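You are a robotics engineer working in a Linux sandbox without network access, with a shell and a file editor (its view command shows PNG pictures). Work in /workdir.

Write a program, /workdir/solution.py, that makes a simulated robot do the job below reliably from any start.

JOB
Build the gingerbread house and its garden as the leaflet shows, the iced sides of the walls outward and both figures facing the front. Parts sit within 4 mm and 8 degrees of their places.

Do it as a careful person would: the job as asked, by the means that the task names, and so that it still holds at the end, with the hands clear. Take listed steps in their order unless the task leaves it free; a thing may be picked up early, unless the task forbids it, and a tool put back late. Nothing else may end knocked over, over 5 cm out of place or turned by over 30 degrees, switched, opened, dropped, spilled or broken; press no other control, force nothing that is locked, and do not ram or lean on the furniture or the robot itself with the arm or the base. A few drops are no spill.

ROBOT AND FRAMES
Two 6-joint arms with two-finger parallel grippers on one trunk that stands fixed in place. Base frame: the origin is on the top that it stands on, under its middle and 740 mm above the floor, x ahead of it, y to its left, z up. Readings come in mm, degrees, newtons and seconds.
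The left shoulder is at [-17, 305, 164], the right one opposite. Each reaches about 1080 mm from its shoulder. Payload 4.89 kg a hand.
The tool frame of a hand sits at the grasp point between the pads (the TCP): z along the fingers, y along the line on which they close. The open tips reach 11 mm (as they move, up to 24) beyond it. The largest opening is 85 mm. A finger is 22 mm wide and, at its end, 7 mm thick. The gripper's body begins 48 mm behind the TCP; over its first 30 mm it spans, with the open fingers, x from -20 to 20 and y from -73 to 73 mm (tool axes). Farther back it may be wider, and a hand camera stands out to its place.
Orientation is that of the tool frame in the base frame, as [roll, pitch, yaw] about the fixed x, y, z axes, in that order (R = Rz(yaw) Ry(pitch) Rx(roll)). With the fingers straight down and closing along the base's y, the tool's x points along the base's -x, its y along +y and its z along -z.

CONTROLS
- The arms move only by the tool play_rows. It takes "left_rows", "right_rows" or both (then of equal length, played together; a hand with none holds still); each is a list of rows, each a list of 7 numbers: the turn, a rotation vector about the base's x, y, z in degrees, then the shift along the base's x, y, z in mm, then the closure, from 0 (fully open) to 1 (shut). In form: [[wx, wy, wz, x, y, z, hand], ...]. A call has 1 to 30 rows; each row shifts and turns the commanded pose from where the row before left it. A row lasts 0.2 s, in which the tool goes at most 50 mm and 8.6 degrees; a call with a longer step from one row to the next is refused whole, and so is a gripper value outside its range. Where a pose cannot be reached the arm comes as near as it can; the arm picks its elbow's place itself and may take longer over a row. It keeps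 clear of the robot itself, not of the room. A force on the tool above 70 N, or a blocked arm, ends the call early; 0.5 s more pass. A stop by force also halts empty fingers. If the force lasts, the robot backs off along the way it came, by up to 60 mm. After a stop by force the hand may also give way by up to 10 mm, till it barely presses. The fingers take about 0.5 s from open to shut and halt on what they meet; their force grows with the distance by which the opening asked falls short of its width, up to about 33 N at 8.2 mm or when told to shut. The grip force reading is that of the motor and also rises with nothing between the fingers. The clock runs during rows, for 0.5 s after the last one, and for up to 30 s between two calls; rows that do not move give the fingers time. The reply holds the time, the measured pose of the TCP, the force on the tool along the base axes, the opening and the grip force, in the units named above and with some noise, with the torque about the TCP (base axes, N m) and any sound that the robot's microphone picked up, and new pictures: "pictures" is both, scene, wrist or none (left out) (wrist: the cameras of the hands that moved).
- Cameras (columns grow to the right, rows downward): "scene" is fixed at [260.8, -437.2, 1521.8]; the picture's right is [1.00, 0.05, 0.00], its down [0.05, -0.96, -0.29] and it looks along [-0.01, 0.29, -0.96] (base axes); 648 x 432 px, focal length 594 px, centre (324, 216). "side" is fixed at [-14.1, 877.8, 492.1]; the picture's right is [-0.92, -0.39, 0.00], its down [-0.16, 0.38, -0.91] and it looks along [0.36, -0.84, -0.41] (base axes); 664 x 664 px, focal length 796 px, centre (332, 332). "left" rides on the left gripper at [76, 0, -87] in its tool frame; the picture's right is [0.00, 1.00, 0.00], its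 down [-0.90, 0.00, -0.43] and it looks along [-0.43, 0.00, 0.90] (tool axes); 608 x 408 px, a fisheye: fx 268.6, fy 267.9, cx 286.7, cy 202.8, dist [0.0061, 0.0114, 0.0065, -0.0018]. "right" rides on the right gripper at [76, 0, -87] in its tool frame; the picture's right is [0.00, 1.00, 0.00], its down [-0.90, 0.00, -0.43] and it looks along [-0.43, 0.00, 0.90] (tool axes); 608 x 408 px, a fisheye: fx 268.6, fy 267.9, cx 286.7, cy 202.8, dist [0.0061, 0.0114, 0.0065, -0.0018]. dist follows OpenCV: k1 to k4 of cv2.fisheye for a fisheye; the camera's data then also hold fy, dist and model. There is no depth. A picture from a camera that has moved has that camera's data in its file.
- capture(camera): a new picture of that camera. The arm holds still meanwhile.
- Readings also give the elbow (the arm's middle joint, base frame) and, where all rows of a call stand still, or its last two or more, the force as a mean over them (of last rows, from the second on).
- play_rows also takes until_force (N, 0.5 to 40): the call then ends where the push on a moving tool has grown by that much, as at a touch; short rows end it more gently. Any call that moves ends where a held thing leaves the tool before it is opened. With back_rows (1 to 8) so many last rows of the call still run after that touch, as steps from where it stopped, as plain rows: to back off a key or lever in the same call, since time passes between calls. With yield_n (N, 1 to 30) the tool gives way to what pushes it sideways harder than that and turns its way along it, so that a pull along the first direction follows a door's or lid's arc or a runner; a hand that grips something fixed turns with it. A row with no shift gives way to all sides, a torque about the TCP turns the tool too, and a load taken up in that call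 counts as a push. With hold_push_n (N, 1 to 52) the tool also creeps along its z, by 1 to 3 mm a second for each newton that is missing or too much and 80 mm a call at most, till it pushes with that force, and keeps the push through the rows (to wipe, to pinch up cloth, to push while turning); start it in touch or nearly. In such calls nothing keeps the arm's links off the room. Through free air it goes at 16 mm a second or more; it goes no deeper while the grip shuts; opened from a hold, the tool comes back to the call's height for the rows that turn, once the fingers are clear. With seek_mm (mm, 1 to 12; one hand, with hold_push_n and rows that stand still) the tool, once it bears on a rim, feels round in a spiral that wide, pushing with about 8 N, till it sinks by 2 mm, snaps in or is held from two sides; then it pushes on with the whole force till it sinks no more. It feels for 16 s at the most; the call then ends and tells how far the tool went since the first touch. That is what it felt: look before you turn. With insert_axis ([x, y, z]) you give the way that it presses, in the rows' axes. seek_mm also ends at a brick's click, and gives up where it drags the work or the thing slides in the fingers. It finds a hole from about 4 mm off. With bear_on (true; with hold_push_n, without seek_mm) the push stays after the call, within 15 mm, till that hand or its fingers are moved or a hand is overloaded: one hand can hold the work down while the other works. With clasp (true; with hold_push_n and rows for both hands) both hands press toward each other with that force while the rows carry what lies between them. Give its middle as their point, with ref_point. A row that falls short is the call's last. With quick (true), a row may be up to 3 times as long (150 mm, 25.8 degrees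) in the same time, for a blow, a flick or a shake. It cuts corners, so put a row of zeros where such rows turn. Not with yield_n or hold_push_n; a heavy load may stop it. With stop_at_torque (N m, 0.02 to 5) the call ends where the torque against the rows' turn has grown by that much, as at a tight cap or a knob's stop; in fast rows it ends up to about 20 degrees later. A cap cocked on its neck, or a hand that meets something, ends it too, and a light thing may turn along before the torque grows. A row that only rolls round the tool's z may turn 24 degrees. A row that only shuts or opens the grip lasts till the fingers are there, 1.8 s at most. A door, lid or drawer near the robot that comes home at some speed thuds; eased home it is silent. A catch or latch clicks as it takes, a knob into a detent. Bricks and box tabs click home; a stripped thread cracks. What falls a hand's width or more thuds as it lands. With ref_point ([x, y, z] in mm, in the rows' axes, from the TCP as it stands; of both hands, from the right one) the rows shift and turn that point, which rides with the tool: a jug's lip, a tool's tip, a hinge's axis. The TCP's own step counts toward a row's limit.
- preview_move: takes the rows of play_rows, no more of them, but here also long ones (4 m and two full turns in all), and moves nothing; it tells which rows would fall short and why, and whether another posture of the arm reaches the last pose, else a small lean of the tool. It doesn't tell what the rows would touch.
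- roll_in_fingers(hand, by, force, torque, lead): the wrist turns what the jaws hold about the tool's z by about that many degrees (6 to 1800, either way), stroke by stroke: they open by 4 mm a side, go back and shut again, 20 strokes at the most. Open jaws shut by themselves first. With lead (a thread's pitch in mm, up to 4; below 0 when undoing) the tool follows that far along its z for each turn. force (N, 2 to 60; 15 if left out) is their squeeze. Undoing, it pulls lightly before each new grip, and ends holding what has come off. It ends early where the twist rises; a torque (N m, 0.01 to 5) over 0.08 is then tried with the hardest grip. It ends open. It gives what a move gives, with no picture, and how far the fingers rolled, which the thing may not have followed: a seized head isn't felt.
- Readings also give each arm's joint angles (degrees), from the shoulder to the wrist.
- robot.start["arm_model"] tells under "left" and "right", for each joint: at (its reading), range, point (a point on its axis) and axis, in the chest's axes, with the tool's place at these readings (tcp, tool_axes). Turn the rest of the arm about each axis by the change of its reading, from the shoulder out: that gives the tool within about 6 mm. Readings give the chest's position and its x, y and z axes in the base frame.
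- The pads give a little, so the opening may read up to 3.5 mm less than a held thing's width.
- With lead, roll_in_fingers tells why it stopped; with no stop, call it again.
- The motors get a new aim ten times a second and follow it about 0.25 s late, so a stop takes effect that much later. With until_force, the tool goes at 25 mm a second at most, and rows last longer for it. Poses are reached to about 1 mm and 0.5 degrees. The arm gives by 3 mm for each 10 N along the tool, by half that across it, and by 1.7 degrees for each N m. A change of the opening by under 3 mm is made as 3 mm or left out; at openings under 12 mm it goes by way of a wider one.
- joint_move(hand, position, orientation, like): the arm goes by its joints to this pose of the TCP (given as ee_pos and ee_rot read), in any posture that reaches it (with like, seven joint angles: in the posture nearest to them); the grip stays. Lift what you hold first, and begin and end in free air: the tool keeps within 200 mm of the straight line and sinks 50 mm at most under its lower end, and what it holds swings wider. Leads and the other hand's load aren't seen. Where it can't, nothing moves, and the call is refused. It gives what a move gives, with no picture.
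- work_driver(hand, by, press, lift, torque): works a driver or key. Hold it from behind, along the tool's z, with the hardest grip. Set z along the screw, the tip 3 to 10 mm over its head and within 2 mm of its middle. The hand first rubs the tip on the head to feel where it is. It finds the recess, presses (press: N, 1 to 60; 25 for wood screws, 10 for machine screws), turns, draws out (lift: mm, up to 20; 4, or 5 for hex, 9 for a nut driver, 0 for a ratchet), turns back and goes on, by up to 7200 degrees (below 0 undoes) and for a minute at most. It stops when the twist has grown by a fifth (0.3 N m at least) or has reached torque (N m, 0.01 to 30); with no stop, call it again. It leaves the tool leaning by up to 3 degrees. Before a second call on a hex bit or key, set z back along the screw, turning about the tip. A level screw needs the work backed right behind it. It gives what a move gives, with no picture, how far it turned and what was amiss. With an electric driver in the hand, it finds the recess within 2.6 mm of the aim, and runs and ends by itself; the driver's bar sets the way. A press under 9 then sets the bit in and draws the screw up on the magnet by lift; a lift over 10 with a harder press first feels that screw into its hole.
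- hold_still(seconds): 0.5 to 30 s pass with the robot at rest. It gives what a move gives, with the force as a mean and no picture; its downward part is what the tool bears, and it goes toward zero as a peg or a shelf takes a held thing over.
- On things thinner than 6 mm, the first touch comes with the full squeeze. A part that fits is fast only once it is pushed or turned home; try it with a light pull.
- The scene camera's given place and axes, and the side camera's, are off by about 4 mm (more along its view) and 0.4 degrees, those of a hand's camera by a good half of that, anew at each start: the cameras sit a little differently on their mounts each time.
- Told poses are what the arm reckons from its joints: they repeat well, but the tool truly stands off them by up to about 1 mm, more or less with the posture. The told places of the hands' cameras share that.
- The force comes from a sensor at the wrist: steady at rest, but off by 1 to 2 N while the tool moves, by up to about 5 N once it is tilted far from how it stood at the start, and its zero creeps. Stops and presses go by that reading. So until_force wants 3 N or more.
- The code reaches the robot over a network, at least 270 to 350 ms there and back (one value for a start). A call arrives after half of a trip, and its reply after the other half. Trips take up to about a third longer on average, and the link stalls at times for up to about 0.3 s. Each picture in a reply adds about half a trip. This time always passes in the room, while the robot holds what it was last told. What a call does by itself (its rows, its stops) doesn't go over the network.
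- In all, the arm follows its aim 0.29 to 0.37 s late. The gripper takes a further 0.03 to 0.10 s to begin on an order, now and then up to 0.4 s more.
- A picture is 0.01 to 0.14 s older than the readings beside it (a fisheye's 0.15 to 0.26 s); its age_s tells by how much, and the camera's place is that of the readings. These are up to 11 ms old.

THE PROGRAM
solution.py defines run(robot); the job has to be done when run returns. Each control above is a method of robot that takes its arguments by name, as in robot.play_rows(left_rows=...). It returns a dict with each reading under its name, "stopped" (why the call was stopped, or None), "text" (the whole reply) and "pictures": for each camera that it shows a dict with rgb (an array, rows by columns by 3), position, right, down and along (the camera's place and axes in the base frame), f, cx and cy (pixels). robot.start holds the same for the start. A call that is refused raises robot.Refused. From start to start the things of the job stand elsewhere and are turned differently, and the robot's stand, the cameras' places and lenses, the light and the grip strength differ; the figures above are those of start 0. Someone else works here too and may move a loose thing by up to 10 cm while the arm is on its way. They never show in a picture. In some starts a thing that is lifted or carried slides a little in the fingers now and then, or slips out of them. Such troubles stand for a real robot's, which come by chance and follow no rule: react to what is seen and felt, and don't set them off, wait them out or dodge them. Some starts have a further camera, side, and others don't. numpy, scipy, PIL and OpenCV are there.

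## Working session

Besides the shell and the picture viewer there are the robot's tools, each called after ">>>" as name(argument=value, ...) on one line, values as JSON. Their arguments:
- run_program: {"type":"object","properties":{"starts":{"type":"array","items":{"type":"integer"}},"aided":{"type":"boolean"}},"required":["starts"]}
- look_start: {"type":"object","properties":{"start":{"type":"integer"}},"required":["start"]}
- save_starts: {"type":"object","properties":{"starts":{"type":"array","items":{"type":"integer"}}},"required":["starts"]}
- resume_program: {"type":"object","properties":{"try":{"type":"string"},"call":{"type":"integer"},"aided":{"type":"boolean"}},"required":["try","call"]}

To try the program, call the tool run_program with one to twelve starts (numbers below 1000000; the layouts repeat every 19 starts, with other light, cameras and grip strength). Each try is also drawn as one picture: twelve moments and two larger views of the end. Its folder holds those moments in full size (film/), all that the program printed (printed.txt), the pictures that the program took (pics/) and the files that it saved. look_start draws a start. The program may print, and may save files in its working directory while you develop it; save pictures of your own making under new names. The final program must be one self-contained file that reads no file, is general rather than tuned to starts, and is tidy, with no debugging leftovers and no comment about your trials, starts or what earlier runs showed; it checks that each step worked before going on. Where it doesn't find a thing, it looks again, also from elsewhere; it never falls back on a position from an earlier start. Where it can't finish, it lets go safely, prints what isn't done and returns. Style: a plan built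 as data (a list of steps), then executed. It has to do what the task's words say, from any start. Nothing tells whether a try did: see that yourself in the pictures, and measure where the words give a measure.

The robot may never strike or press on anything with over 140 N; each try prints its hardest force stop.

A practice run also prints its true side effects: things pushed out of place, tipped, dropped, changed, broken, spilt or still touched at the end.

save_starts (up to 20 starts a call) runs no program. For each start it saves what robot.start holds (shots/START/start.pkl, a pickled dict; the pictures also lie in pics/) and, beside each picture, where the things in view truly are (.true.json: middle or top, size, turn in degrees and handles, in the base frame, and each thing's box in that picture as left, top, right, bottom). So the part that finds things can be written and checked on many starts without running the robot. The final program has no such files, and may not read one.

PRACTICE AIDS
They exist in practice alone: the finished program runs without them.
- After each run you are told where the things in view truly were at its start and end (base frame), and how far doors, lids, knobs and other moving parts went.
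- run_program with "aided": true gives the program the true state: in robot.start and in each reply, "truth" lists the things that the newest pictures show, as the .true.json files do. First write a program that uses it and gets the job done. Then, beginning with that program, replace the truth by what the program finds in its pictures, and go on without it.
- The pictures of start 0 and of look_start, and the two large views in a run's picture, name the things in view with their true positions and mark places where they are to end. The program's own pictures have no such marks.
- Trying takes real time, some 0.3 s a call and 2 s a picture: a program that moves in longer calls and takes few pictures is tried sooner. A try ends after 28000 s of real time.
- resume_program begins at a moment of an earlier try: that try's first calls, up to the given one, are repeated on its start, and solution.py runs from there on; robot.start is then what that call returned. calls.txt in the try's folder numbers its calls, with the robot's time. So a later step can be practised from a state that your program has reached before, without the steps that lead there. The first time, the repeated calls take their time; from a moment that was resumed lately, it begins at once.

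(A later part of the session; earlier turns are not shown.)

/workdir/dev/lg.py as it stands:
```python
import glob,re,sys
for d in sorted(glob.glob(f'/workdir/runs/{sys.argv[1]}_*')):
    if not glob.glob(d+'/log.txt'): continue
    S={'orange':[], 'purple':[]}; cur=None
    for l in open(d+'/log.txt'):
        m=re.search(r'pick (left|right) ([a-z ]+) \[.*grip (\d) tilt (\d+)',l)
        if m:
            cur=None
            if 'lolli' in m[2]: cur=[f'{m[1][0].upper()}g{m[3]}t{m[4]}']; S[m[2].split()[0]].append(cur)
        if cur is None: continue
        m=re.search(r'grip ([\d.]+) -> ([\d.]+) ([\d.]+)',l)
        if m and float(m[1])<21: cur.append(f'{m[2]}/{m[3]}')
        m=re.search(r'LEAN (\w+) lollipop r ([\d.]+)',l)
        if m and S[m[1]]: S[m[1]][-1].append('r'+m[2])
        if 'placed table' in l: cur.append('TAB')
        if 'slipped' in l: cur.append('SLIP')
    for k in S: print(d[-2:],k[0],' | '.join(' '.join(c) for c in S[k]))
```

>>> run_program(starts=[69,70,71,72,73,74,75,76,77,78,79,80])

```text
start 69: the program ran to its end; ended at 1920 s after 694 calls; force stops 0; side effects: none; picture: runs/027_start69/film.png
truly, at the start (base frame, mm): iced house board middle [309.0, 102.0, 13.0], turned -91.0 degrees; gingerbread gable middle [403.0, 336.0, 60.0], turned -95.0 degrees; gingerbread gable middle [410.0, -136.0, 60.0], turned -88.0 degrees; gingerbread wall middle [355.0, 318.0, 36.0], turned -95.0 degrees; gingerbread wall middle [363.0, -115.0, 36.0], turned -88.0 degrees; forked tree half middle [362.0, 402.0, 38.0], turned -95.0 degrees; forked tree half middle [366.0, -199.0, 38.0], turned -88.0 degrees; pointed tree half middle [412.0, 448.0, 46.0], turned -95.0 degrees; pointed tree half middle [413.0, -247.0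, 46.0], turned -88.0 degrees; gingerbread man middle [367.0, 463.0, 40.0], turned -95.0 degrees; snowman biscuit middle [367.0, -261.0, 41.0], turned -88.0 degrees; biscuit fence middle [262.0, 456.0, 26.0], turned -95.0 degrees; biscuit fence middle [263.0, -247.0, 26.0], turned -88.0 degrees; gingerbread roof panel middle [222.0, 330.0, 20.0], turned -21.0 degrees; lollipop middle [223.0, 451.0, 18.0], turned 124.0 degrees; gingerbread roof panel middle [256.0, -136.0, 20.0], turned -88.0 degrees
truly, at the end (base frame, mm): iced house board middle [309.0, 102.0, 13.0], turned -91.0 degrees; gingerbread gable middle [394.0, 101.0, 64.0], turned 89.0 degrees; gingerbread gable middle [297.0, 102.0, 64.0], turned -90.0 degrees; gingerbread wall middle [346.0, 147.0, 40.0], turned 180.0 degrees; gingerbread wall middle [345.0, 55.0, 40.0], turned -1.0 degrees; forked tree half middle [362.0, 209.0, 42.0], turned 0.0 degrees; forked tree half middle [360.0, -7.0, 42.0], turned -1.0 degrees; pointed tree half middle [362.0, 209.0, 50.0], turned 90.0 degrees; pointed tree half middle [361.0, -7.0, 50.0], turned -90.0 degrees; gingerbread man middle [252.0, 137.0, 44.0], turned -91.0 degrees; snowman biscuit middle [250.0, 62.0, 45.0], turned -90.0 degrees; biscuit fence middle [220.0, 198.0, 30.0], turned 90.0 degrees; biscuit fence middle [218.0, 6.0, 30.0], turned -90.0 degrees; gingerbread roof panel middle [345.0, 65.0, 100.0], turned -1.0 degrees; lollipop middle [276.0, 208.0, 41.0], turned -84.0 degrees; gingerbread roof panel middle [346.0, 138.0, 100.0], turned -1.0 degrees
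orange lollipop: the left arm did not arrive (stopped in row 3 (left hand): the held thing left the tool; the commanded pose is now the measured one)
The house and its garden are built.

start 70: the program ran to its end; ended at 2012 s after 708 calls; force stops 0; side effects: none; picture: runs/027_start70/film.png
truly, at the start (base frame, mm): iced house board middle [297.0, 102.0, 13.0], turned -90.0 degrees; gingerbread gable middle [391.0, 341.0, 60.0], turned -93.0 degrees; gingerbread gable middle [385.0, -133.0, 60.0], turned -90.0 degrees; gingerbread wall middle [344.0, 321.0, 36.0], turned -93.0 degrees; gingerbread wall middle [339.0, -111.0, 36.0], turned -90.0 degrees; forked tree half middle [348.0, 405.0, 38.0], turned -93.0 degrees; forked tree half middle [339.0, -195.0, 38.0], turned -90.0 degrees; pointed tree half middle [396.0, 453.0, 46.0], turned -93.0 degrees; pointed tree half middle [385.0, -245.0, 46.0], turned -90.0 degrees; gingerbread man middle [351.0, 467.0, 40.0], turned -93.0 degrees; snowman biscuit middle [339.0, -257.0, 41.0], turned -90.0 degrees; biscuit fence middle [246.0, 456.0, 26.0], turned -93.0 degrees; biscuit fence middle [235.0, -240.0, 26.0], turned -90.0 degrees; gingerbread roof panel middle [237.0, 345.0, 20.0], turned -93.0 degrees; lollipop middle [285.0, 486.0, 18.0], turned -53.0 degrees; gingerbread roof panel middle [231.0, -128.0, 20.0], turned -90.0 degrees
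truly, at the end (base frame, mm): iced house board middle [297.0, 102.0, 13.0], turned -90.0 degrees; gingerbread gable middle [381.0, 102.0, 64.0], turned 90.0 degrees; gingerbread gable middle [284.0, 102.0, 64.0], turned -90.0 degrees; gingerbread wall middle [332.0, 149.0, 40.0], turned -180.0 degrees; gingerbread wall middle [333.0, 56.0, 40.0], turned 0.0 degrees; forked tree half middle [348.0, 210.0, 42.0], turned -180.0 degrees; forked tree half middle [350.0, -6.0, 42.0], turned 0.0 degrees; pointed tree half middle [348.0, 210.0, 50.0], turned 90.0 degrees; pointed tree half middle [350.0, -6.0, 50.0], turned -90.0 degrees; gingerbread man middle [239.0, 135.0, 44.0], turned -89.0 degrees; snowman biscuit middle [239.0, 61.0, 45.0], turned -90.0 degrees; biscuit fence middle [207.0, 5.0, 30.0], turned 90.0 degrees; biscuit fence middle [206.0, 197.0, 30.0], turned -89.0 degrees; gingerbread roof panel middle [333.0, 65.0, 100.0], turned -180.0 degrees; lollipop middle [262.0, 210.0, 41.0], turned -2.0 degrees; gingerbread roof panel middle [334.0, 139.0, 100.0], turned 0.0 degrees
The house and its garden are built.

start 71: the program ran to its end; ended at 1659 s after 590 calls; force stops 0; side effects: none; picture: runs/027_start71/film.png
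truly, at the start (base frame, mm): iced house board middle [255.0, 150.0, 13.0], turned -90.0 degrees; gingerbread gable middle [347.0, 393.0, 60.0], turned -90.0 degrees; gingerbread gable middle [345.0, -95.0, 60.0], turned -90.0 degrees; gingerbread wall middle [301.0, 371.0, 36.0], turned -90.0 degrees; gingerbread wall middle [299.0, -73.0, 36.0], turned -90.0 degrees; forked tree half middle [301.0, 455.0, 38.0], turned -90.0 degrees; forked tree half middle [299.0, -157.0, 38.0], turned -90.0 degrees; pointed tree half middle [347.0, 505.0, 46.0], turned -90.0 degrees; pointed tree half middle [345.0, -207.0, 46.0], turned -90.0 degrees; gingerbread man middle [301.0, 517.0, 40.0], turned -90.0 degrees; snowman biscuit middle [299.0, -219.0, 41.0], turned -90.0 degrees; biscuit fence middle [197.0, 501.0, 26.0], turned -90.0 degrees; biscuit fence middle [195.0, -203.0, 26.0], turned -90.0 degrees; gingerbread roof panel middle [231.0, 387.0, 20.0], turned 89.0 degrees; lollipop middle [249.0, 509.0, 37.0], turned -90.0 degrees; gingerbread roof panel middle [191.0, -91.0, 20.0], turned -90.0 degrees
truly, at the end (base frame, mm): iced house board middle [255.0, 150.0, 13.0], turned -90.0 degrees; gingerbread gable middle [339.0, 149.0, 64.0], turned 90.0 degrees; gingerbread gable middle [243.0, 150.0, 64.0], turned -90.0 degrees; gingerbread wall middle [291.0, 103.0, 40.0], turned 0.0 degrees; forked tree half middle [307.0, 258.0, 42.0], turned 0.0 degrees; forked tree half middle [307.0, 42.0, 42.0], turned 0.0 degrees; pointed tree half middle [307.0, 257.0, 50.0], turned -90.0 degrees; pointed tree half middle [308.0, 42.0, 50.0], turned -90.0 degrees; gingerbread man middle [197.0, 184.0, 44.0], turned -90.0 degrees; snowman biscuit middle [197.0,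 110.0, 45.0], turned -90.0 degrees; biscuit fence middle [165.0, 54.0, 30.0], turned 90.0 degrees; biscuit fence middle [165.0, 245.0, 30.0], turned 90.0 degrees; gingerbread roof panel middle [291.0, 113.0, 100.0], turned 180.0 degrees; lollipop middle [222.0, 259.0, 41.0], turned 154.0 degrees; gingerbread roof panel middle [291.0, 186.0, 100.0], turned 0.0 degrees; lollipop middle [220.0, 43.0, 41.0], turned -33.0 degrees
The house and its garden are built.

start 72: the program ran to its end; ended at 1849 s after 658 calls; force stops 0; side effects: none; picture: runs/027_start72/film.png
truly, at the start (base frame, mm): iced house board middle [305.0, 100.0, 13.0], turned -90.0 degrees; gingerbread gable middle [380.0, 346.0, 60.0], turned -87.0 degrees; gingerbread gable middle [397.0, -143.0, 60.0], turned -90.0 degrees; gingerbread wall middle [336.0, 322.0, 36.0], turned -87.0 degrees; gingerbread wall middle [351.0, -121.0, 36.0], turned -90.0 degrees; forked tree half middle [332.0, 406.0, 38.0], turned -87.0 degrees; forked tree half middle [351.0, -205.0, 38.0], turned -90.0 degrees; pointed tree half middle [375.0, 458.0, 46.0], turned -87.0 degrees; pointed tree half middle [397.0, -255.0, 46.0], turned -90.0 degrees; gingerbread man middle [329.0, 468.0, 40.0], turned -87.0 degrees; snowman biscuit middle [351.0, -267.0, 41.0], turned -90.0 degrees; biscuit fence middle [226.0, 448.0, 26.0], turned -87.0 degrees; biscuit fence middle [247.0, -251.0, 26.0], turned -90.0 degrees; gingerbread roof panel middle [227.0, 336.0, 20.0], turned -87.0 degrees; lollipop middle [198.0, 503.0, 7.0], turned 106.0 degrees; gingerbread roof panel middle [243.0, -139.0, 20.0], turned -90.0 degrees
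truly, at the end (base frame, mm): iced house board middle [305.0, 100.0, 13.0], turned -90.0 degrees; gingerbread gable middle [390.0, 100.0, 64.0], turned 90.0 degrees; gingerbread gable middle [293.0, 100.0, 64.0], turned -90.0 degrees; gingerbread wall middle [341.0, 146.0, 40.0], turned 180.0 degrees; gingerbread wall middle [342.0, 54.0, 40.0], turned 0.0 degrees; forked tree half middle [357.0, 208.0, 42.0], turned 0.0 degrees; forked tree half middle [358.0, -8.0, 42.0], turned 180.0 degrees; pointed tree half middle [357.0, 208.0, 50.0], turned -90.0 degrees; pointed tree half middle [358.0, -8.0, 50.0], turned 90.0 degrees; gingerbread man middle [247.0, 134.0, 44.0], turned -89.0 degrees; snowman biscuit middle [247.0, 60.0, 45.0], turned -90.0 degrees; biscuit fence middle [215.0, 3.0, 30.0], turned 90.0 degrees; biscuit fence middle [215.0, 196.0, 30.0], turned 90.0 degrees; gingerbread roof panel middle [342.0, 63.0, 100.0], turned -180.0 degrees; lollipop middle [272.0, 207.0, 41.0], turned 0.0 degrees; gingerbread roof panel middle [342.0, 137.0, 100.0], turned -180.0 degrees
purple lollipop: the purple lollipop is not where it seemed to be
The house and its garden are built.

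start 73: the program ran to its end; ended at 1660 s after 580 calls; force stops 0; side effects: none; picture: runs/027_start73/film.png
truly, at the start (base frame, mm): iced house board middle [285.0, 97.0, 13.0], turned -87.0 degrees; gingerbread gable middle [381.0, 337.0, 60.0], turned -92.0 degrees; gingerbread gable middle [397.0, -143.0, 60.0], turned -90.0 degrees; gingerbread wall middle [334.0, 316.0, 36.0], turned -92.0 degrees; gingerbread wall middle [351.0, -121.0, 36.0], turned -90.0 degrees; forked tree half middle [337.0, 400.0, 38.0], turned -92.0 degrees; forked tree half middle [351.0, -205.0, 38.0], turned -90.0 degrees; pointed tree half middle [384.0, 449.0, 46.0], turned -92.0 degrees; pointed tree half middle [397.0, -255.0, 46.0], turned -90.0 degrees; gingerbread man middle [339.0, 462.0, 40.0], turned -92.0 degrees; snowman biscuit middle [351.0, -267.0, 41.0], turned -90.0 degrees; biscuit fence middle [234.0, 450.0, 26.0], turned -92.0 degrees; biscuit fence middle [247.0, -251.0, 26.0], turned -90.0 degrees; gingerbread roof panel middle [227.0, 338.0, 20.0], turned -92.0 degrees; lollipop middle [286.0, 456.0, 37.0], turned -92.0 degrees; gingerbread roof panel middle [243.0, -139.0, 20.0], turned -90.0 degrees
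truly, at the end (base frame, mm): iced house board middle [285.0, 97.0, 13.0], turned -87.0 degrees; gingerbread gable middle [370.0, 102.0, 64.0], turned 93.0 degrees; gingerbread gable middle [273.0, 97.0, 64.0], turned -86.0 degrees; gingerbread wall middle [318.0, 146.0, 40.0], turned -177.0 degrees; gingerbread wall middle [325.0, 53.0, 40.0], turned 3.0 degrees; forked tree half middle [331.0, 208.0, 42.0], turned -177.0 degrees; forked tree half middle [344.0, -7.0, 42.0], turned 3.0 degrees; pointed tree half middle [331.0, 208.0, 50.0], turned 94.0 degrees; pointed tree half middle [344.0, -7.0, 50.0], turned -86.0 degrees; gingerbread man middle [226.0, 128.0, 44.0], turned -86.0 degrees; snowman biscuit middle [230.0, 54.0, 45.0], turned -87.0 degrees; biscuit fence middle [202.0, -4.0, 30.0], turned 93.0 degrees; biscuit fence middle [190.0, 188.0, 30.0], turned -86.0 degrees; gingerbread roof panel middle [324.0, 63.0, 100.0], turned 3.0 degrees; lollipop middle [244.0, 203.0, 41.0], turned 119.0 degrees; gingerbread roof panel middle [320.0, 136.0, 100.0], turned 3.0 degrees
The house and its garden are built.

start 74: the program ran to its end; ended at 1805 s after 645 calls; force stops 0; side effects: none; picture: runs/027_start74/film.png
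truly, at the start (base frame, mm): iced house board middle [305.0, 150.0, 13.0], turned -92.0 degrees; gingerbread gable middle [405.0, 389.0, 60.0], turned -93.0 degrees; gingerbread gable middle [397.0, -93.0, 60.0], turned -90.0 degrees; gingerbread wall middle [358.0, 369.0, 36.0], turned -93.0 degrees; gingerbread wall middle [351.0, -71.0, 36.0], turned -90.0 degrees; forked tree half middle [362.0, 453.0, 38.0], turned -93.0 degrees; forked tree half middle [351.0, -155.0, 38.0], turned -90.0 degrees; pointed tree half middle [411.0, 500.0, 46.0], turned -93.0 degrees; pointed tree half middle [397.0, -205.0, 46.0], turned -90.0 degrees; gingerbread man middle [366.0, 515.0, 40.0], turned -93.0 degrees; snowman biscuit middle [351.0, -217.0, 41.0], turned -90.0 degrees; biscuit fence middle [261.0, 504.0, 26.0], turned -93.0 degrees; biscuit fence middle [247.0, -201.0, 26.0], turned -90.0 degrees; gingerbread roof panel middle [251.0, 392.0, 20.0], turned -93.0 degrees; lollipop middle [153.0, 510.0, 7.0], turned -148.0 degrees; gingerbread roof panel middle [243.0, -89.0, 20.0], turned -90.0 degrees
truly, at the end (base frame, mm): iced house board middle [305.0, 150.0, 13.0], turned -92.0 degrees; gingerbread gable middle [390.0, 147.0, 64.0], turned 88.0 degrees; gingerbread gable middle [292.0, 149.0, 64.0], turned -92.0 degrees; gingerbread wall middle [342.0, 195.0, 40.0], turned 178.0 degrees; gingerbread wall middle [340.0, 101.0, 40.0], turned -2.0 degrees; forked tree half middle [361.0, 256.0, 42.0], turned 178.0 degrees; forked tree half middle [353.0, 40.0, 42.0], turned -1.0 degrees; pointed tree half middle [360.0, 256.0, 50.0], turned 88.0 degrees; pointed tree half middle [353.0, 40.0, 50.0], turned 88.0 degrees; gingerbread man middle [248.0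, 186.0, 44.0], turned -92.0 degrees; snowman biscuit middle [246.0, 112.0, 45.0], turned -92.0 degrees; biscuit fence middle [219.0, 248.0, 30.0], turned 88.0 degrees; biscuit fence middle [212.0, 57.0, 30.0], turned -92.0 degrees; gingerbread roof panel middle [339.0, 111.0, 100.0], turned -2.0 degrees; lollipop middle [276.0, 258.0, 41.0], turned -145.0 degrees; gingerbread roof panel middle [343.0, 185.0, 100.0], turned -2.0 degrees
The house and its garden are built.

start 75: the program ran to its end; ended at 2569 s after 880 calls; force stops 0; side effects: none; picture: runs/027_start75/film.png
truly, at the start (base frame, mm): iced house board middle [305.0, 100.0, 13.0], turned -90.0 degrees; gingerbread gable middle [413.0, 342.0, 60.0], turned -91.0 degrees; gingerbread gable middle [397.0, -143.0, 60.0], turned -90.0 degrees; gingerbread wall middle [366.0, 321.0, 36.0], turned -91.0 degrees; gingerbread wall middle [351.0, -121.0, 36.0], turned -90.0 degrees; forked tree half middle [368.0, 405.0, 38.0], turned -91.0 degrees; forked tree half middle [351.0, -205.0, 38.0], turned -90.0 degrees; pointed tree half middle [415.0, 454.0, 46.0], turned -91.0 degrees; pointed tree half middle [397.0, -255.0, 46.0], turned -90.0 degrees; gingerbread man middle [369.0, 467.0, 40.0], turned -91.0 degrees; snowman biscuit middle [351.0, -267.0, 41.0], turned -90.0 degrees; biscuit fence middle [265.0, 453.0, 26.0], turned -91.0 degrees; biscuit fence middle [247.0, -251.0, 26.0], turned -90.0 degrees; gingerbread roof panel middle [247.0, 330.0, 20.0], turned -180.0 degrees; lollipop middle [309.0, 480.0, 18.0], turned 114.0 degrees; gingerbread roof panel middle [243.0, -139.0, 20.0], turned -90.0 degrees
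truly, at the end (base frame, mm): iced house board middle [305.0, 100.0, 13.0], turned -90.0 degrees; gingerbread gable middle [389.0, 100.0, 64.0], turned 90.0 degrees; gingerbread gable middle [293.0, 100.0, 64.0], turned -90.0 degrees; gingerbread wall middle [341.0, 146.0, 40.0], turned 180.0 degrees; gingerbread wall middle [341.0, 54.0, 40.0], turned 0.0 degrees; forked tree half middle [357.0, 208.0, 42.0], turned 0.0 degrees; forked tree half middle [357.0, -8.0, 42.0], turned 0.0 degrees; pointed tree half middle [357.0, 208.0, 50.0], turned 90.0 degrees; pointed tree half middle [357.0, -8.0, 50.0], turned -90.0 degrees; gingerbread man middle [247.0, 134.0, 44.0], turned -90.0 degrees; snowman biscuit middle [247.0, 60.0, 45.0], turned -90.0 degrees; biscuit fence middle [215.0, 195.0, 30.0], turned 90.0 degrees; biscuit fence middle [215.0, 4.0, 30.0], turned -90.0 degrees; gingerbread roof panel middle [342.0, 63.0, 100.0], turned 0.0 degrees; lollipop middle [269.0, 207.0, 41.0], turned -46.0 degrees; gingerbread roof panel middle [341.0, 137.0, 100.0], turned 180.0 degrees
purple lollipop: the purple lollipop is not where it seemed to be
purple lollipop: the left arm fell short
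purple lollipop: the left arm cannot make way
The house and its garden are built.

start 76: the program ran to its end; ended at 1708 s after 629 calls; force stops 0; side effects: none; picture: runs/027_start76/film.png
truly, at the start (base frame, mm): iced house board middle [269.0, 64.0, 13.0], turned -5.0 degrees; gingerbread gable middle [365.0, 278.0, 60.0], turned -92.0 degrees; gingerbread gable middle [335.0, -189.0, 60.0], turned -89.0 degrees; gingerbread wall middle [318.0, 258.0, 36.0], turned -92.0 degrees; gingerbread wall middle [289.0, -168.0, 36.0], turned -89.0 degrees; forked tree half middle [321.0, 342.0, 38.0], turned -92.0 degrees; forked tree half middle [289.0, -252.0, 38.0], turned -89.0 degrees; pointed tree half middle [369.0, 390.0, 46.0], turned -92.0 degrees; pointed tree half middle [336.0, -301.0, 46.0], turned -89.0 degrees; gingerbread man middle [323.0, 404.0, 40.0], turned -92.0 degrees; snowman biscuit middle [290.0, -314.0, 41.0], turned -89.0 degrees; biscuit fence middle [219.0, 391.0, 26.0], turned -92.0 degrees; biscuit fence middle [186.0, -299.0, 26.0], turned -89.0 degrees; gingerbread roof panel middle [211.0, 279.0, 20.0], turned -92.0 degrees; lollipop middle [263.0, 415.0, 18.0], turned 163.0 degrees; gingerbread roof panel middle [181.0, -187.0, 20.0], turned -89.0 degrees
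truly, at the end (base frame, mm): iced house board middle [269.0, 64.0, 13.0], turned -5.0 degrees; gingerbread gable middle [278.0, 148.0, 64.0], turned 175.0 degrees; gingerbread gable middle [268.0, 52.0, 64.0], turned -6.0 degrees; gingerbread wall middle [226.0, 104.0, 40.0], turned -95.0 degrees; gingerbread wall middle [319.0, 96.0, 40.0], turned 85.0 degrees; forked tree half middle [167.0, 126.0, 42.0], turned -95.0 degrees; forked tree half middle [382.0, 107.0, 42.0], turned 85.0 degrees; pointed tree half middle [167.0, 125.0, 50.0], turned 175.0 degrees; pointed tree half middle [382.0, 107.0, 50.0], turned 174.0 degrees; gingerbread man middle [231.0, 9.0, 44.0], turned -5.0 degrees; snowman biscuit middle [305.0, 3.0, 45.0], turned -5.0 degrees; biscuit fence middle [357.0, -34.0, 30.0], turned 175.0 degrees; biscuit fence middle [165.0, -17.0, 30.0], turned -5.0 degrees; gingerbread roof panel middle [310.0, 97.0, 100.0], turned -96.0 degrees; lollipop middle [159.0, 39.0, 41.0], turned -157.0 degrees; gingerbread roof panel middle [236.0, 103.0, 100.0], turned 84.0 degrees
The house and its garden are built.

start 77: the program ran to its end; ended at 1785 s after 617 calls; force stops 0; side effects: none; picture: runs/027_start77/film.png
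truly, at the start (base frame, mm): iced house board middle [247.0, 150.0, 13.0], turned -89.0 degrees; gingerbread gable middle [346.0, 384.0, 60.0], turned -92.0 degrees; gingerbread gable middle [347.0, -93.0, 60.0], turned -90.0 degrees; gingerbread wall middle [300.0, 364.0, 36.0], turned -92.0 degrees; gingerbread wall middle [301.0, -71.0, 36.0], turned -90.0 degrees; forked tree half middle [303.0, 448.0, 38.0], turned -92.0 degrees; forked tree half middle [301.0, -155.0, 38.0], turned -90.0 degrees; pointed tree half middle [350.0, 496.0, 46.0], turned -92.0 degrees; pointed tree half middle [347.0, -205.0, 46.0], turned -90.0 degrees; gingerbread man middle [305.0, 510.0, 40.0], turned -92.0 degrees; snowman biscuit middle [301.0, -217.0, 41.0], turned -90.0 degrees; biscuit fence middle [200.0, 497.0, 26.0], turned -92.0 degrees; biscuit fence middle [197.0, -201.0, 26.0], turned -90.0 degrees; gingerbread roof panel middle [192.0, 386.0, 20.0], turned -92.0 degrees; lollipop middle [156.0, 541.0, 18.0], turned 27.0 degrees; gingerbread roof panel middle [193.0, -89.0, 20.0], turned -90.0 degrees
truly, at the end (base frame, mm): iced house board middle [247.0, 150.0, 13.0], turned -89.0 degrees; gingerbread gable middle [331.0, 150.0, 64.0], turned 91.0 degrees; gingerbread gable middle [235.0, 149.0, 64.0], turned -89.0 degrees; gingerbread wall middle [283.0, 196.0, 40.0], turned -179.0 degrees; gingerbread wall middle [283.0, 103.0, 40.0], turned 1.0 degrees; forked tree half middle [298.0, 258.0, 42.0], turned -179.0 degrees; forked tree half middle [301.0, 42.0, 42.0], turned 1.0 degrees; pointed tree half middle [298.0, 258.0, 50.0], turned -89.0 degrees; pointed tree half middle [301.0, 42.0, 50.0], turned 91.0 degrees; gingerbread man middle [188.0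, 183.0, 44.0], turned -89.0 degrees; snowman biscuit middle [189.0, 109.0, 45.0], turned -89.0 degrees; biscuit fence middle [158.0, 54.0, 30.0], turned 91.0 degrees; biscuit fence middle [156.0, 245.0, 30.0], turned 91.0 degrees; gingerbread roof panel middle [283.0, 113.0, 100.0], turned 1.0 degrees; lollipop middle [213.0, 257.0, 41.0], turned -70.0 degrees; gingerbread roof panel middle [283.0, 187.0, 100.0], turned 1.0 degrees
purple lollipop: the left arm fell short
The house and its garden are built.

start 78: the program ran to its end; ended at 1771 s after 606 calls; force stops 0; side effects: none; picture: runs/027_start78/film.png
truly, at the start (base frame, mm): iced house board middle [255.0, 100.0, 13.0], turned -90.0 degrees; gingerbread gable middle [347.0, 333.0, 60.0], turned -93.0 degrees; gingerbread gable middle [347.0, -143.0, 60.0], turned -90.0 degrees; gingerbread wall middle [300.0, 314.0, 36.0], turned -93.0 degrees; gingerbread wall middle [301.0, -121.0, 36.0], turned -90.0 degrees; forked tree half middle [305.0, 398.0, 38.0], turned -93.0 degrees; forked tree half middle [301.0, -205.0, 38.0], turned -90.0 degrees; pointed tree half middle [353.0, 445.0, 46.0], turned -93.0 degrees; pointed tree half middle [347.0, -255.0, 46.0], turned -90.0 degrees; gingerbread man middle [308.0, 459.0, 40.0], turned -93.0 degrees; snowman biscuit middle [301.0, -267.0, 41.0], turned -90.0 degrees; biscuit fence middle [203.0, 449.0, 26.0], turned -93.0 degrees; biscuit fence middle [197.0, -251.0, 26.0], turned -90.0 degrees; gingerbread roof panel middle [193.0, 337.0, 20.0], turned -93.0 degrees; lollipop middle [255.0, 454.0, 37.0], turned -93.0 degrees; gingerbread roof panel middle [176.0, -123.0, 20.0], turned -95.0 degrees
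truly, at the end (base frame, mm): iced house board middle [285.0, 106.0, 13.0], turned -89.0 degrees; gingerbread gable middle [369.0, 107.0, 64.0], turned 91.0 degrees; gingerbread gable middle [272.0, 106.0, 64.0], turned -89.0 degrees; gingerbread wall middle [320.0, 153.0, 40.0], turned -180.0 degrees; gingerbread wall middle [321.0, 60.0, 40.0], turned 1.0 degrees; forked tree half middle [335.0, 214.0, 42.0], turned -179.0 degrees; forked tree half middle [337.0, -1.0, 42.0], turned -179.0 degrees; pointed tree half middle [335.0, 214.0, 50.0], turned 90.0 degrees; pointed tree half middle [338.0, -1.0, 50.0], turned -89.0 degrees; gingerbread man middle [226.0, 140.0, 44.0], turned -89.0 degrees; snowman biscuit middle [227.0, 66.0, 45.0], turned -89.0 degrees; biscuit fence middle [196.0, 9.0, 30.0], turned 91.0 degrees; biscuit fence middle [194.0, 201.0, 30.0], turned -89.0 degrees; gingerbread roof panel middle [321.0, 69.0, 100.0], turned 1.0 degrees; lollipop middle [250.0, 215.0, 41.0], turned 33.0 degrees; gingerbread roof panel middle [320.0, 143.0, 100.0], turned 1.0 degrees
back gable: the board is not where it was
purple lollipop: the purple lollipop is not where it seemed to be
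The house and its garden are built.

start 79: the program ran to its end; ended at 2240 s after 777 calls; force stops 0; side effects: none; picture: runs/027_start79/film.png
truly, at the start (base frame, mm): iced house board middle [303.0, 153.0, 13.0], turned -91.0 degrees; gingerbread gable middle [397.0, 393.0, 60.0], turned -90.0 degrees; gingerbread gable middle [400.0, -83.0, 60.0], turned -83.0 degrees; gingerbread wall middle [351.0, 371.0, 36.0], turned -90.0 degrees; gingerbread wall middle [351.0, -67.0, 36.0], turned -83.0 degrees; forked tree half middle [351.0, 455.0, 38.0], turned -90.0 degrees; forked tree half middle [361.0, -150.0, 38.0], turned -83.0 degrees; pointed tree half middle [397.0, 505.0, 46.0], turned -90.0 degrees; pointed tree half middle [413.0, -194.0, 46.0], turned -83.0 degrees; gingerbread man middle [351.0, 517.0, 40.0], turned -90.0 degrees; snowman biscuit middle [369.0, -212.0, 41.0], turned -83.0 degrees; biscuit fence middle [247.0, 501.0, 26.0], turned -90.0 degrees; biscuit fence middle [263.0, -208.0, 26.0], turned -83.0 degrees; gingerbread roof panel middle [243.0, 389.0, 20.0], turned -90.0 degrees; lollipop middle [186.0, 481.0, 18.0], turned 80.0 degrees; gingerbread roof panel middle [246.0, -97.0, 20.0], turned -83.0 degrees
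truly, at the end (base frame, mm): iced house board middle [303.0, 153.0, 13.0], turned -91.0 degrees; gingerbread gable middle [387.0, 152.0, 64.0], turned 89.0 degrees; gingerbread gable middle [291.0, 153.0, 64.0], turned -91.0 degrees; gingerbread wall middle [340.0, 199.0, 40.0], turned 179.0 degrees; gingerbread wall middle [339.0, 106.0, 40.0], turned -1.0 degrees; forked tree half middle [356.0, 260.0, 42.0], turned 179.0 degrees; forked tree half middle [354.0, 45.0, 42.0], turned -1.0 degrees; pointed tree half middle [357.0, 260.0, 50.0], turned 88.0 degrees; pointed tree half middle [354.0, 45.0, 50.0], turned -91.0 degrees; gingerbread man middle [246.0, 188.0, 44.0], turned -90.0 degrees; snowman biscuit middle [244.0, 114.0, 45.0], turned -91.0 degrees; biscuit fence middle [215.0, 250.0, 30.0], turned 89.0 degrees; biscuit fence middle [212.0, 58.0, 30.0], turned 89.0 degrees; gingerbread roof panel middle [339.0, 116.0, 100.0], turned -1.0 degrees; lollipop middle [271.0, 264.0, 41.0], turned 15.0 degrees; gingerbread roof panel middle [340.0, 189.0, 100.0], turned -1.0 degrees
candy stick: the candy stick has slipped out of the fingers
The house and its garden are built.

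start 80: the program ran to its end; ended at 2373 s after 789 calls; force stops 0; side effects: none; picture: runs/027_start80/film.png
truly, at the start (base frame, mm): iced house board middle [271.0, 123.0, 13.0], turned -175.0 degrees; gingerbread gable middle [346.0, 388.0, 60.0], turned -88.0 degrees; gingerbread gable middle [347.0, -93.0, 60.0], turned -90.0 degrees; gingerbread wall middle [301.0, 365.0, 36.0], turned -88.0 degrees; gingerbread wall middle [301.0, -71.0, 36.0], turned -90.0 degrees; forked tree half middle [298.0, 449.0, 38.0], turned -88.0 degrees; forked tree half middle [301.0, -155.0, 38.0], turned -90.0 degrees; pointed tree half middle [342.0, 500.0, 46.0], turned -88.0 degrees; pointed tree half middle [347.0, -205.0, 46.0], turned -90.0 degrees; gingerbread man middle [295.0, 511.0, 40.0], turned -88.0 degrees; snowman biscuit middle [301.0, -217.0, 41.0], turned -90.0 degrees; biscuit fence middle [192.0, 491.0, 26.0], turned -88.0 degrees; biscuit fence middle [197.0, -201.0, 26.0], turned -90.0 degrees; gingerbread roof panel middle [245.0, 332.0, 20.0], turned 94.0 degrees; lollipop middle [257.0, 546.0, 18.0], turned -21.0 degrees; gingerbread roof panel middle [193.0, -89.0, 20.0], turned -90.0 degrees
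truly, at the end (base frame, mm): iced house board middle [271.0, 123.0, 13.0], turned -175.0 degrees; gingerbread gable middle [271.0, 135.0, 64.0], turned -175.0 degrees; gingerbread gable middle [279.0, 39.0, 64.0], turned 5.0 degrees; gingerbread wall middle [228.0, 83.0, 40.0], turned -85.0 degrees; gingerbread wall middle [320.0, 91.0, 40.0], turned 95.0 degrees; forked tree half middle [168.0, 63.0, 42.0], turned 94.0 degrees; forked tree half middle [383.0, 80.0, 42.0], turned 95.0 degrees; pointed tree half middle [168.0, 62.0, 50.0], turned 5.0 degrees; pointed tree half middle [384.0, 80.0, 50.0], turned -176.0 degrees; gingerbread man middle [301.0, 183.0, 44.0], turned -176.0 degrees; snowman biscuit middle [227.0, 178.0, 45.0], turned -175.0 degrees; biscuit fence middle [169.0, 205.0, 30.0], turned 5.0 degrees; biscuit fence middle [359.0, 221.0, 30.0], turned -175.0 degrees; gingerbread roof panel middle [238.0, 85.0, 100.0], turned 95.0 degrees; lollipop middle [375.0, 165.0, 41.0], turned 57.0 degrees; gingerbread roof panel middle [311.0, 90.0, 100.0], turned 95.0 degrees
The house and its garden are built.
```

```bash
cd /workdir; ls; ls src dev; wc -l src/*.py; ls runs | tail -15; export OMP_NUM_THREADS=1; python dev/lg.py 027 2>&1 | tail -60
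```

```text
__pycache__
dev
pics
runs
shots
solution.py
src
start0
tmp
dev:
a1.py
a10.py
a11.py
a2.py
a3.py
a4.py
a5.py
a6.py
a7.py
a8.py
a9.py
base.py
bias.py
boardfit.py
build.sh
c.py
calib0.py
carry.py
costs.py
d1.py
d2.py
d3.py
d4.py
d5.py
d6.py
d7.py
d8.py
d9.py
drop.py
e1.py
e2.py
ed.py
exp1.py
exp2.py
explore1.py
explore2.py
fake.py
fake2.py
fit2.py
g.py
g2.py
g3.py
grips.py
h.py
insp.py
kin0.py
l.sh
ld.py
lean.py
leans.py
lg.py
lh.py
lib.py
lk.py
lolli.py
lolli2.py
lolli3.py
lolli4.py
lolli5.py
lp.py
lr.py
lt.py
man.py
nv.py
p1.py
prev0.py
rec.py
replay.py
ri.py
rl.py
rl2.py
rs.py
s.py
s2.py
seek.py
shares.py
short.py
short2.py
short3.py
show.sh
slips.py
sum.py
survey0.py
t1.py
t10.py
t11.py
t12.py
t13.py
t14.py
t15.py
t16.py
t17.py
t18.py
t19.py
t2.py
t3.py
t4.py
t5.py
t6.py
t7.py
t8.py
t9.py
t_held.py
t_lean.py
track.py
util.py
v.py
v2.py
why.py
z.py

src:
00_head.py
10_solid.py
20_kit.py
25_plan.py
30_vision.py
35_search.py
40_robot.py
50_arm.py
60_scene.py
70_work.py
    90 src/00_head.py
   140 src/10_solid.py
   172 src/20_kit.py
   212 src/25_plan.py
   307 src/30_vision.py
   164 src/35_search.py
   144 src/40_robot.py
   321 src/50_arm.py
   264 src/60_scene.py
   492 src/70_work.py
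  2306 total
024_start61
025_start50
026_start51
027_start69
027_start70
027_start71
027_start72
027_start73
027_start74
027_start75
027_start76
027_start77
027_start78
027_start79
027_start80
69 o Lg2t26 21.3/3.9 r4.6 | Lg0t10 20.5/1.3 20.5/1.9 20.0/5.3 r4.8 | Lg0t0 20.5/1.3 19.7/2.2 r4.9 | Lg0t0 20.0/1.5 19.7/1.8 19.7/2.8 r5.5 | Lg0t10 19.7/0.8 19.7/2.4 r1.3
69 p Rg1t50 20.5/0.9 19.7/2.0 r2.5
70 o Lg2t37 21.2/4.0 TAB | Lg1t30 20.5/0.9 20.5/2.6 r5.2 | Lg0t0 20.2/1.7 20.2/2.1 r2.1 | Lg0t10 19.4/1.9 19.4/2.4 r1.1 r0.7
70 p Rg1t60 20.9/2.2 r5.4 | Rg0t0 20.5/1.8 20.5/2.3 r2.2 r2.9
71 o Lg0t10 20.0/1.4 20.0/2.4 r1.6
71 p Rg0t0 20.0/0.8 20.0/1.7 18.8/1.0 18.8/2.2 r5.5 | Lg0t10 19.6/1.4 19.6/2.1 r2.6
72 o Lg2t48 21.3/2.5 r3.8 | Lg0t0 20.3/1.5 20.3/2.3 r1.3 r1.5
72 p Rg1t50 21.3/2.8 r5.1 | Lg0t0 20.3/2.1 r2.4 r4.3
73 o Lg0t10 20.1/0.8 20.1/2.5 r0.8
73 p Lg1t40 20.5/2.0 r2.4
74 o Lg1t60 20.8/3.0 r4.0 | Lg0t0 20.8/1.5 19.2/0.7 18.8/1.4 18.8/3.0 r5.4 | Lg0t0 19.9/1.6 19.9/2.7 r1.6 r1.8
74 p Rg0t0 19.9/1.0 19.9/2.6 r1.9 r4.0
75 o Lg2t37 21.5/3.1 r3.4
75 p Lg2t24 | Lg0t0 20.0/0.6 20.0/2.4 TAB | Rg1t30 | Rg1t30 20.0/1.9 20.0/2.5 r2.2
76 o Lg1t50 20.4/1.2 20.0/0.8 19.6/1.9 19.6/4.1 r4.0 | Lg0t10 20.0/1.0 20.0/1.1 19.6/2.4 r2.3 r2.0
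76 p Rg2t49 21.2/4.3 r2.2 r3.5
77 o Lg2t49 21.1/3.1 TAB | Lg1t40 20.4/1.4 20.0/2.9 r2.6
77 p Lg1t30 19.2/1.2 19.2/2.5 r3.5
78 o Lg0t10 20.3/2.3 r3.4
78 p Rg2t48 21.4/4.5 r0.8
79 o Lg1t30 19.9/2.5 r5.1 | Lg0t0 19.9/2.2 r4.0 | Lg0t0 20.4/2.6 r3.7 r4.4 r5.3 | Lg0t0 20.4/1.4 19.9/2.8 r4.4 r4.2
79 p Lg1t20 20.4/2.9 r4.1 r5.0 | Lg0t0 20.8/2.2 r2.6 r4.0
80 o Rg1t50 20.8/2.7 r2.9 | Lg0t10 20.5/0.6 20.5/1.8 20.5/2.1 r5.3 | Lg0t0 20.8/2.0 r3.6 r4.2 r5.5 | Lg0t0 20.8/2.5 r2.6 r1.7
80 p Rg1t40 20.5/1.9 20.0/2.5 r2.7 r5.4 | Lg0t0 20.5/1.1 18.5/1.0 18.5/1.3 18.5/2.7 r1.4 r1.7
```

```bash
cd /workdir; cat dev/sum.py; python dev/sum.py 027 2>&1 | tail -70
```

```text
import glob,re,sys
# one line a run: what took more than one go
for d in sorted(glob.glob(f'/workdir/runs/{sys.argv[1]}*')):
    out=[]; steps={}; cur=None
    for l in open(d+'/log.txt'):
        c=re.match(r'\[(\d+)',l)
        if m:=re.search(r'STEP (.*) (\d+)$',l): cur=steps.setdefault(m[1],[f'@{c[1]}'])
        elif cur is None: continue
        elif m:=re.search(r'pick (left|right) ([a-z ]+) \[.*grip (\d) tilt (\d+)',l): cur.append(f'{m[1][0].upper()}g{m[3]}t{m[4]}')
        elif m:=re.search(r'placed (rack|table)',l): cur.append(m[1])
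        elif m:=re.search(r'LEAN (\w).* r (\S+) z',l): cur.append(f'{m[1]}{m[2]}')
        elif m:=re.search(r'SETBACK (.*)',l): cur.append('!'+' '.join(m[1].split()[-3:]))
        elif 'let go' in l: cur.append('letgo')
    print(d[-11:],' | '.join(k.replace(' tree half','').replace(' lollipop','')+' '+' '.join(v) for k,v in steps.items() if len(v)>2))
027_start69 orange @396 Lg2t26 o4.6 Lg0t10 o4.8 Lg0t0 o4.9 Lg0t0 !the measured one) o5.5 Lg0t10 o1.3 | purple @578 Rg1t50 p2.5 | right fence @640 Rg0t0 o1.5 p3.6
027_start70 orange @415 Lg2t37 table Lg1t30 o5.2 Lg0t0 o2.1 Lg0t10 o1.1 o0.7 p2.9 | purple @505 Rg1t60 p5.4 Rg0t0 p2.2 | right fence @601 Lg2t24 o4.7
027_start71 orange @401 Lg0t10 o1.6 | purple @437 Rg0t0 p5.5 Lg0t10 p2.6 | right fence @535 Lg0t48 o1.6 p1.9
027_start72 orange @404 Lg2t48 o3.8 Lg0t0 o1.3 o1.5 p4.3 | purple @437 !seemed to be Rg1t50 p5.1 Lg0t0 p2.4 | right fence @554 Lg2t24 o5.1
027_start73 back gable @32 Lg0t0 Lg0t5 | orange @433 Lg0t10 o0.8 | purple @469 Lg1t40 p2.4 | right fence @528 Lg2t24 o0.6 p3.0
027_start74 orange @406 Lg1t60 o4.0 Lg0t0 o5.4 Lg0t0 o1.6 o1.8 p4.0 | purple @441 Rg0t0 p1.9 | right fence @502 Rg0t0 o5.5
027_start75 orange @407 Lg2t12 rack Lg0t24 rack Lg2t12 rack Lg0t24 rack Lg2t12 rack Lg0t24 rack Lg2t12 rack Lg0t0 rack Lg2t37 o3.4 | purple @677 !seemed to be Lg2t24 !arm fell short !arm fell short Lg0t0 table Rg1t30 !cannot make way Rg1t30 p2.2 | right fence @831 Rg0t0 o5.2 p1.9
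027_start76 orange @425 Lg1t50 o4.0 Lg0t10 o2.3 o2.0 p3.5 | purple @464 Rg2t49 p2.2 | right fence @525 Lg2t24 o4.9
027_start77 orange @402 Lg2t49 table Lg1t40 o2.6 | purple @467 Lg1t30 !arm fell short p3.5 | right fence @557 Lg2t24 o3.4 p4.3
027_start78 back gable @32 Lg0t0 !where it was | orange @421 Lg0t10 o3.4 | purple @456 !seemed to be Rg2t48 p0.8 | right fence @545 Lg1t30 !arm fell short o3.6 p0.8
027_start79 candy stick @228 Lg0t0 !of the fingers Lg0t0 | orange @437 Lg1t30 o5.1 Lg0t0 o4.0 Lg0t0 o3.7 o4.4 p5.0 Lg0t0 o4.4 o4.2 p4.0 | purple @506 Lg1t20 p4.1 Lg0t0 p2.6 o5.3 | right fence @569 Rg0t0 o4.9
027_start80 orange @411 Rg1t50 o2.9 Lg0t10 o5.3 Lg0t0 o3.6 o4.2 p5.4 Lg0t0 o2.6 o1.7 p1.7 | purple @452 Rg1t40 p2.7 Lg0t0 p1.4 o5.5 | right fence @511 Lg2t36 rack Lg0t12 o5.2
```

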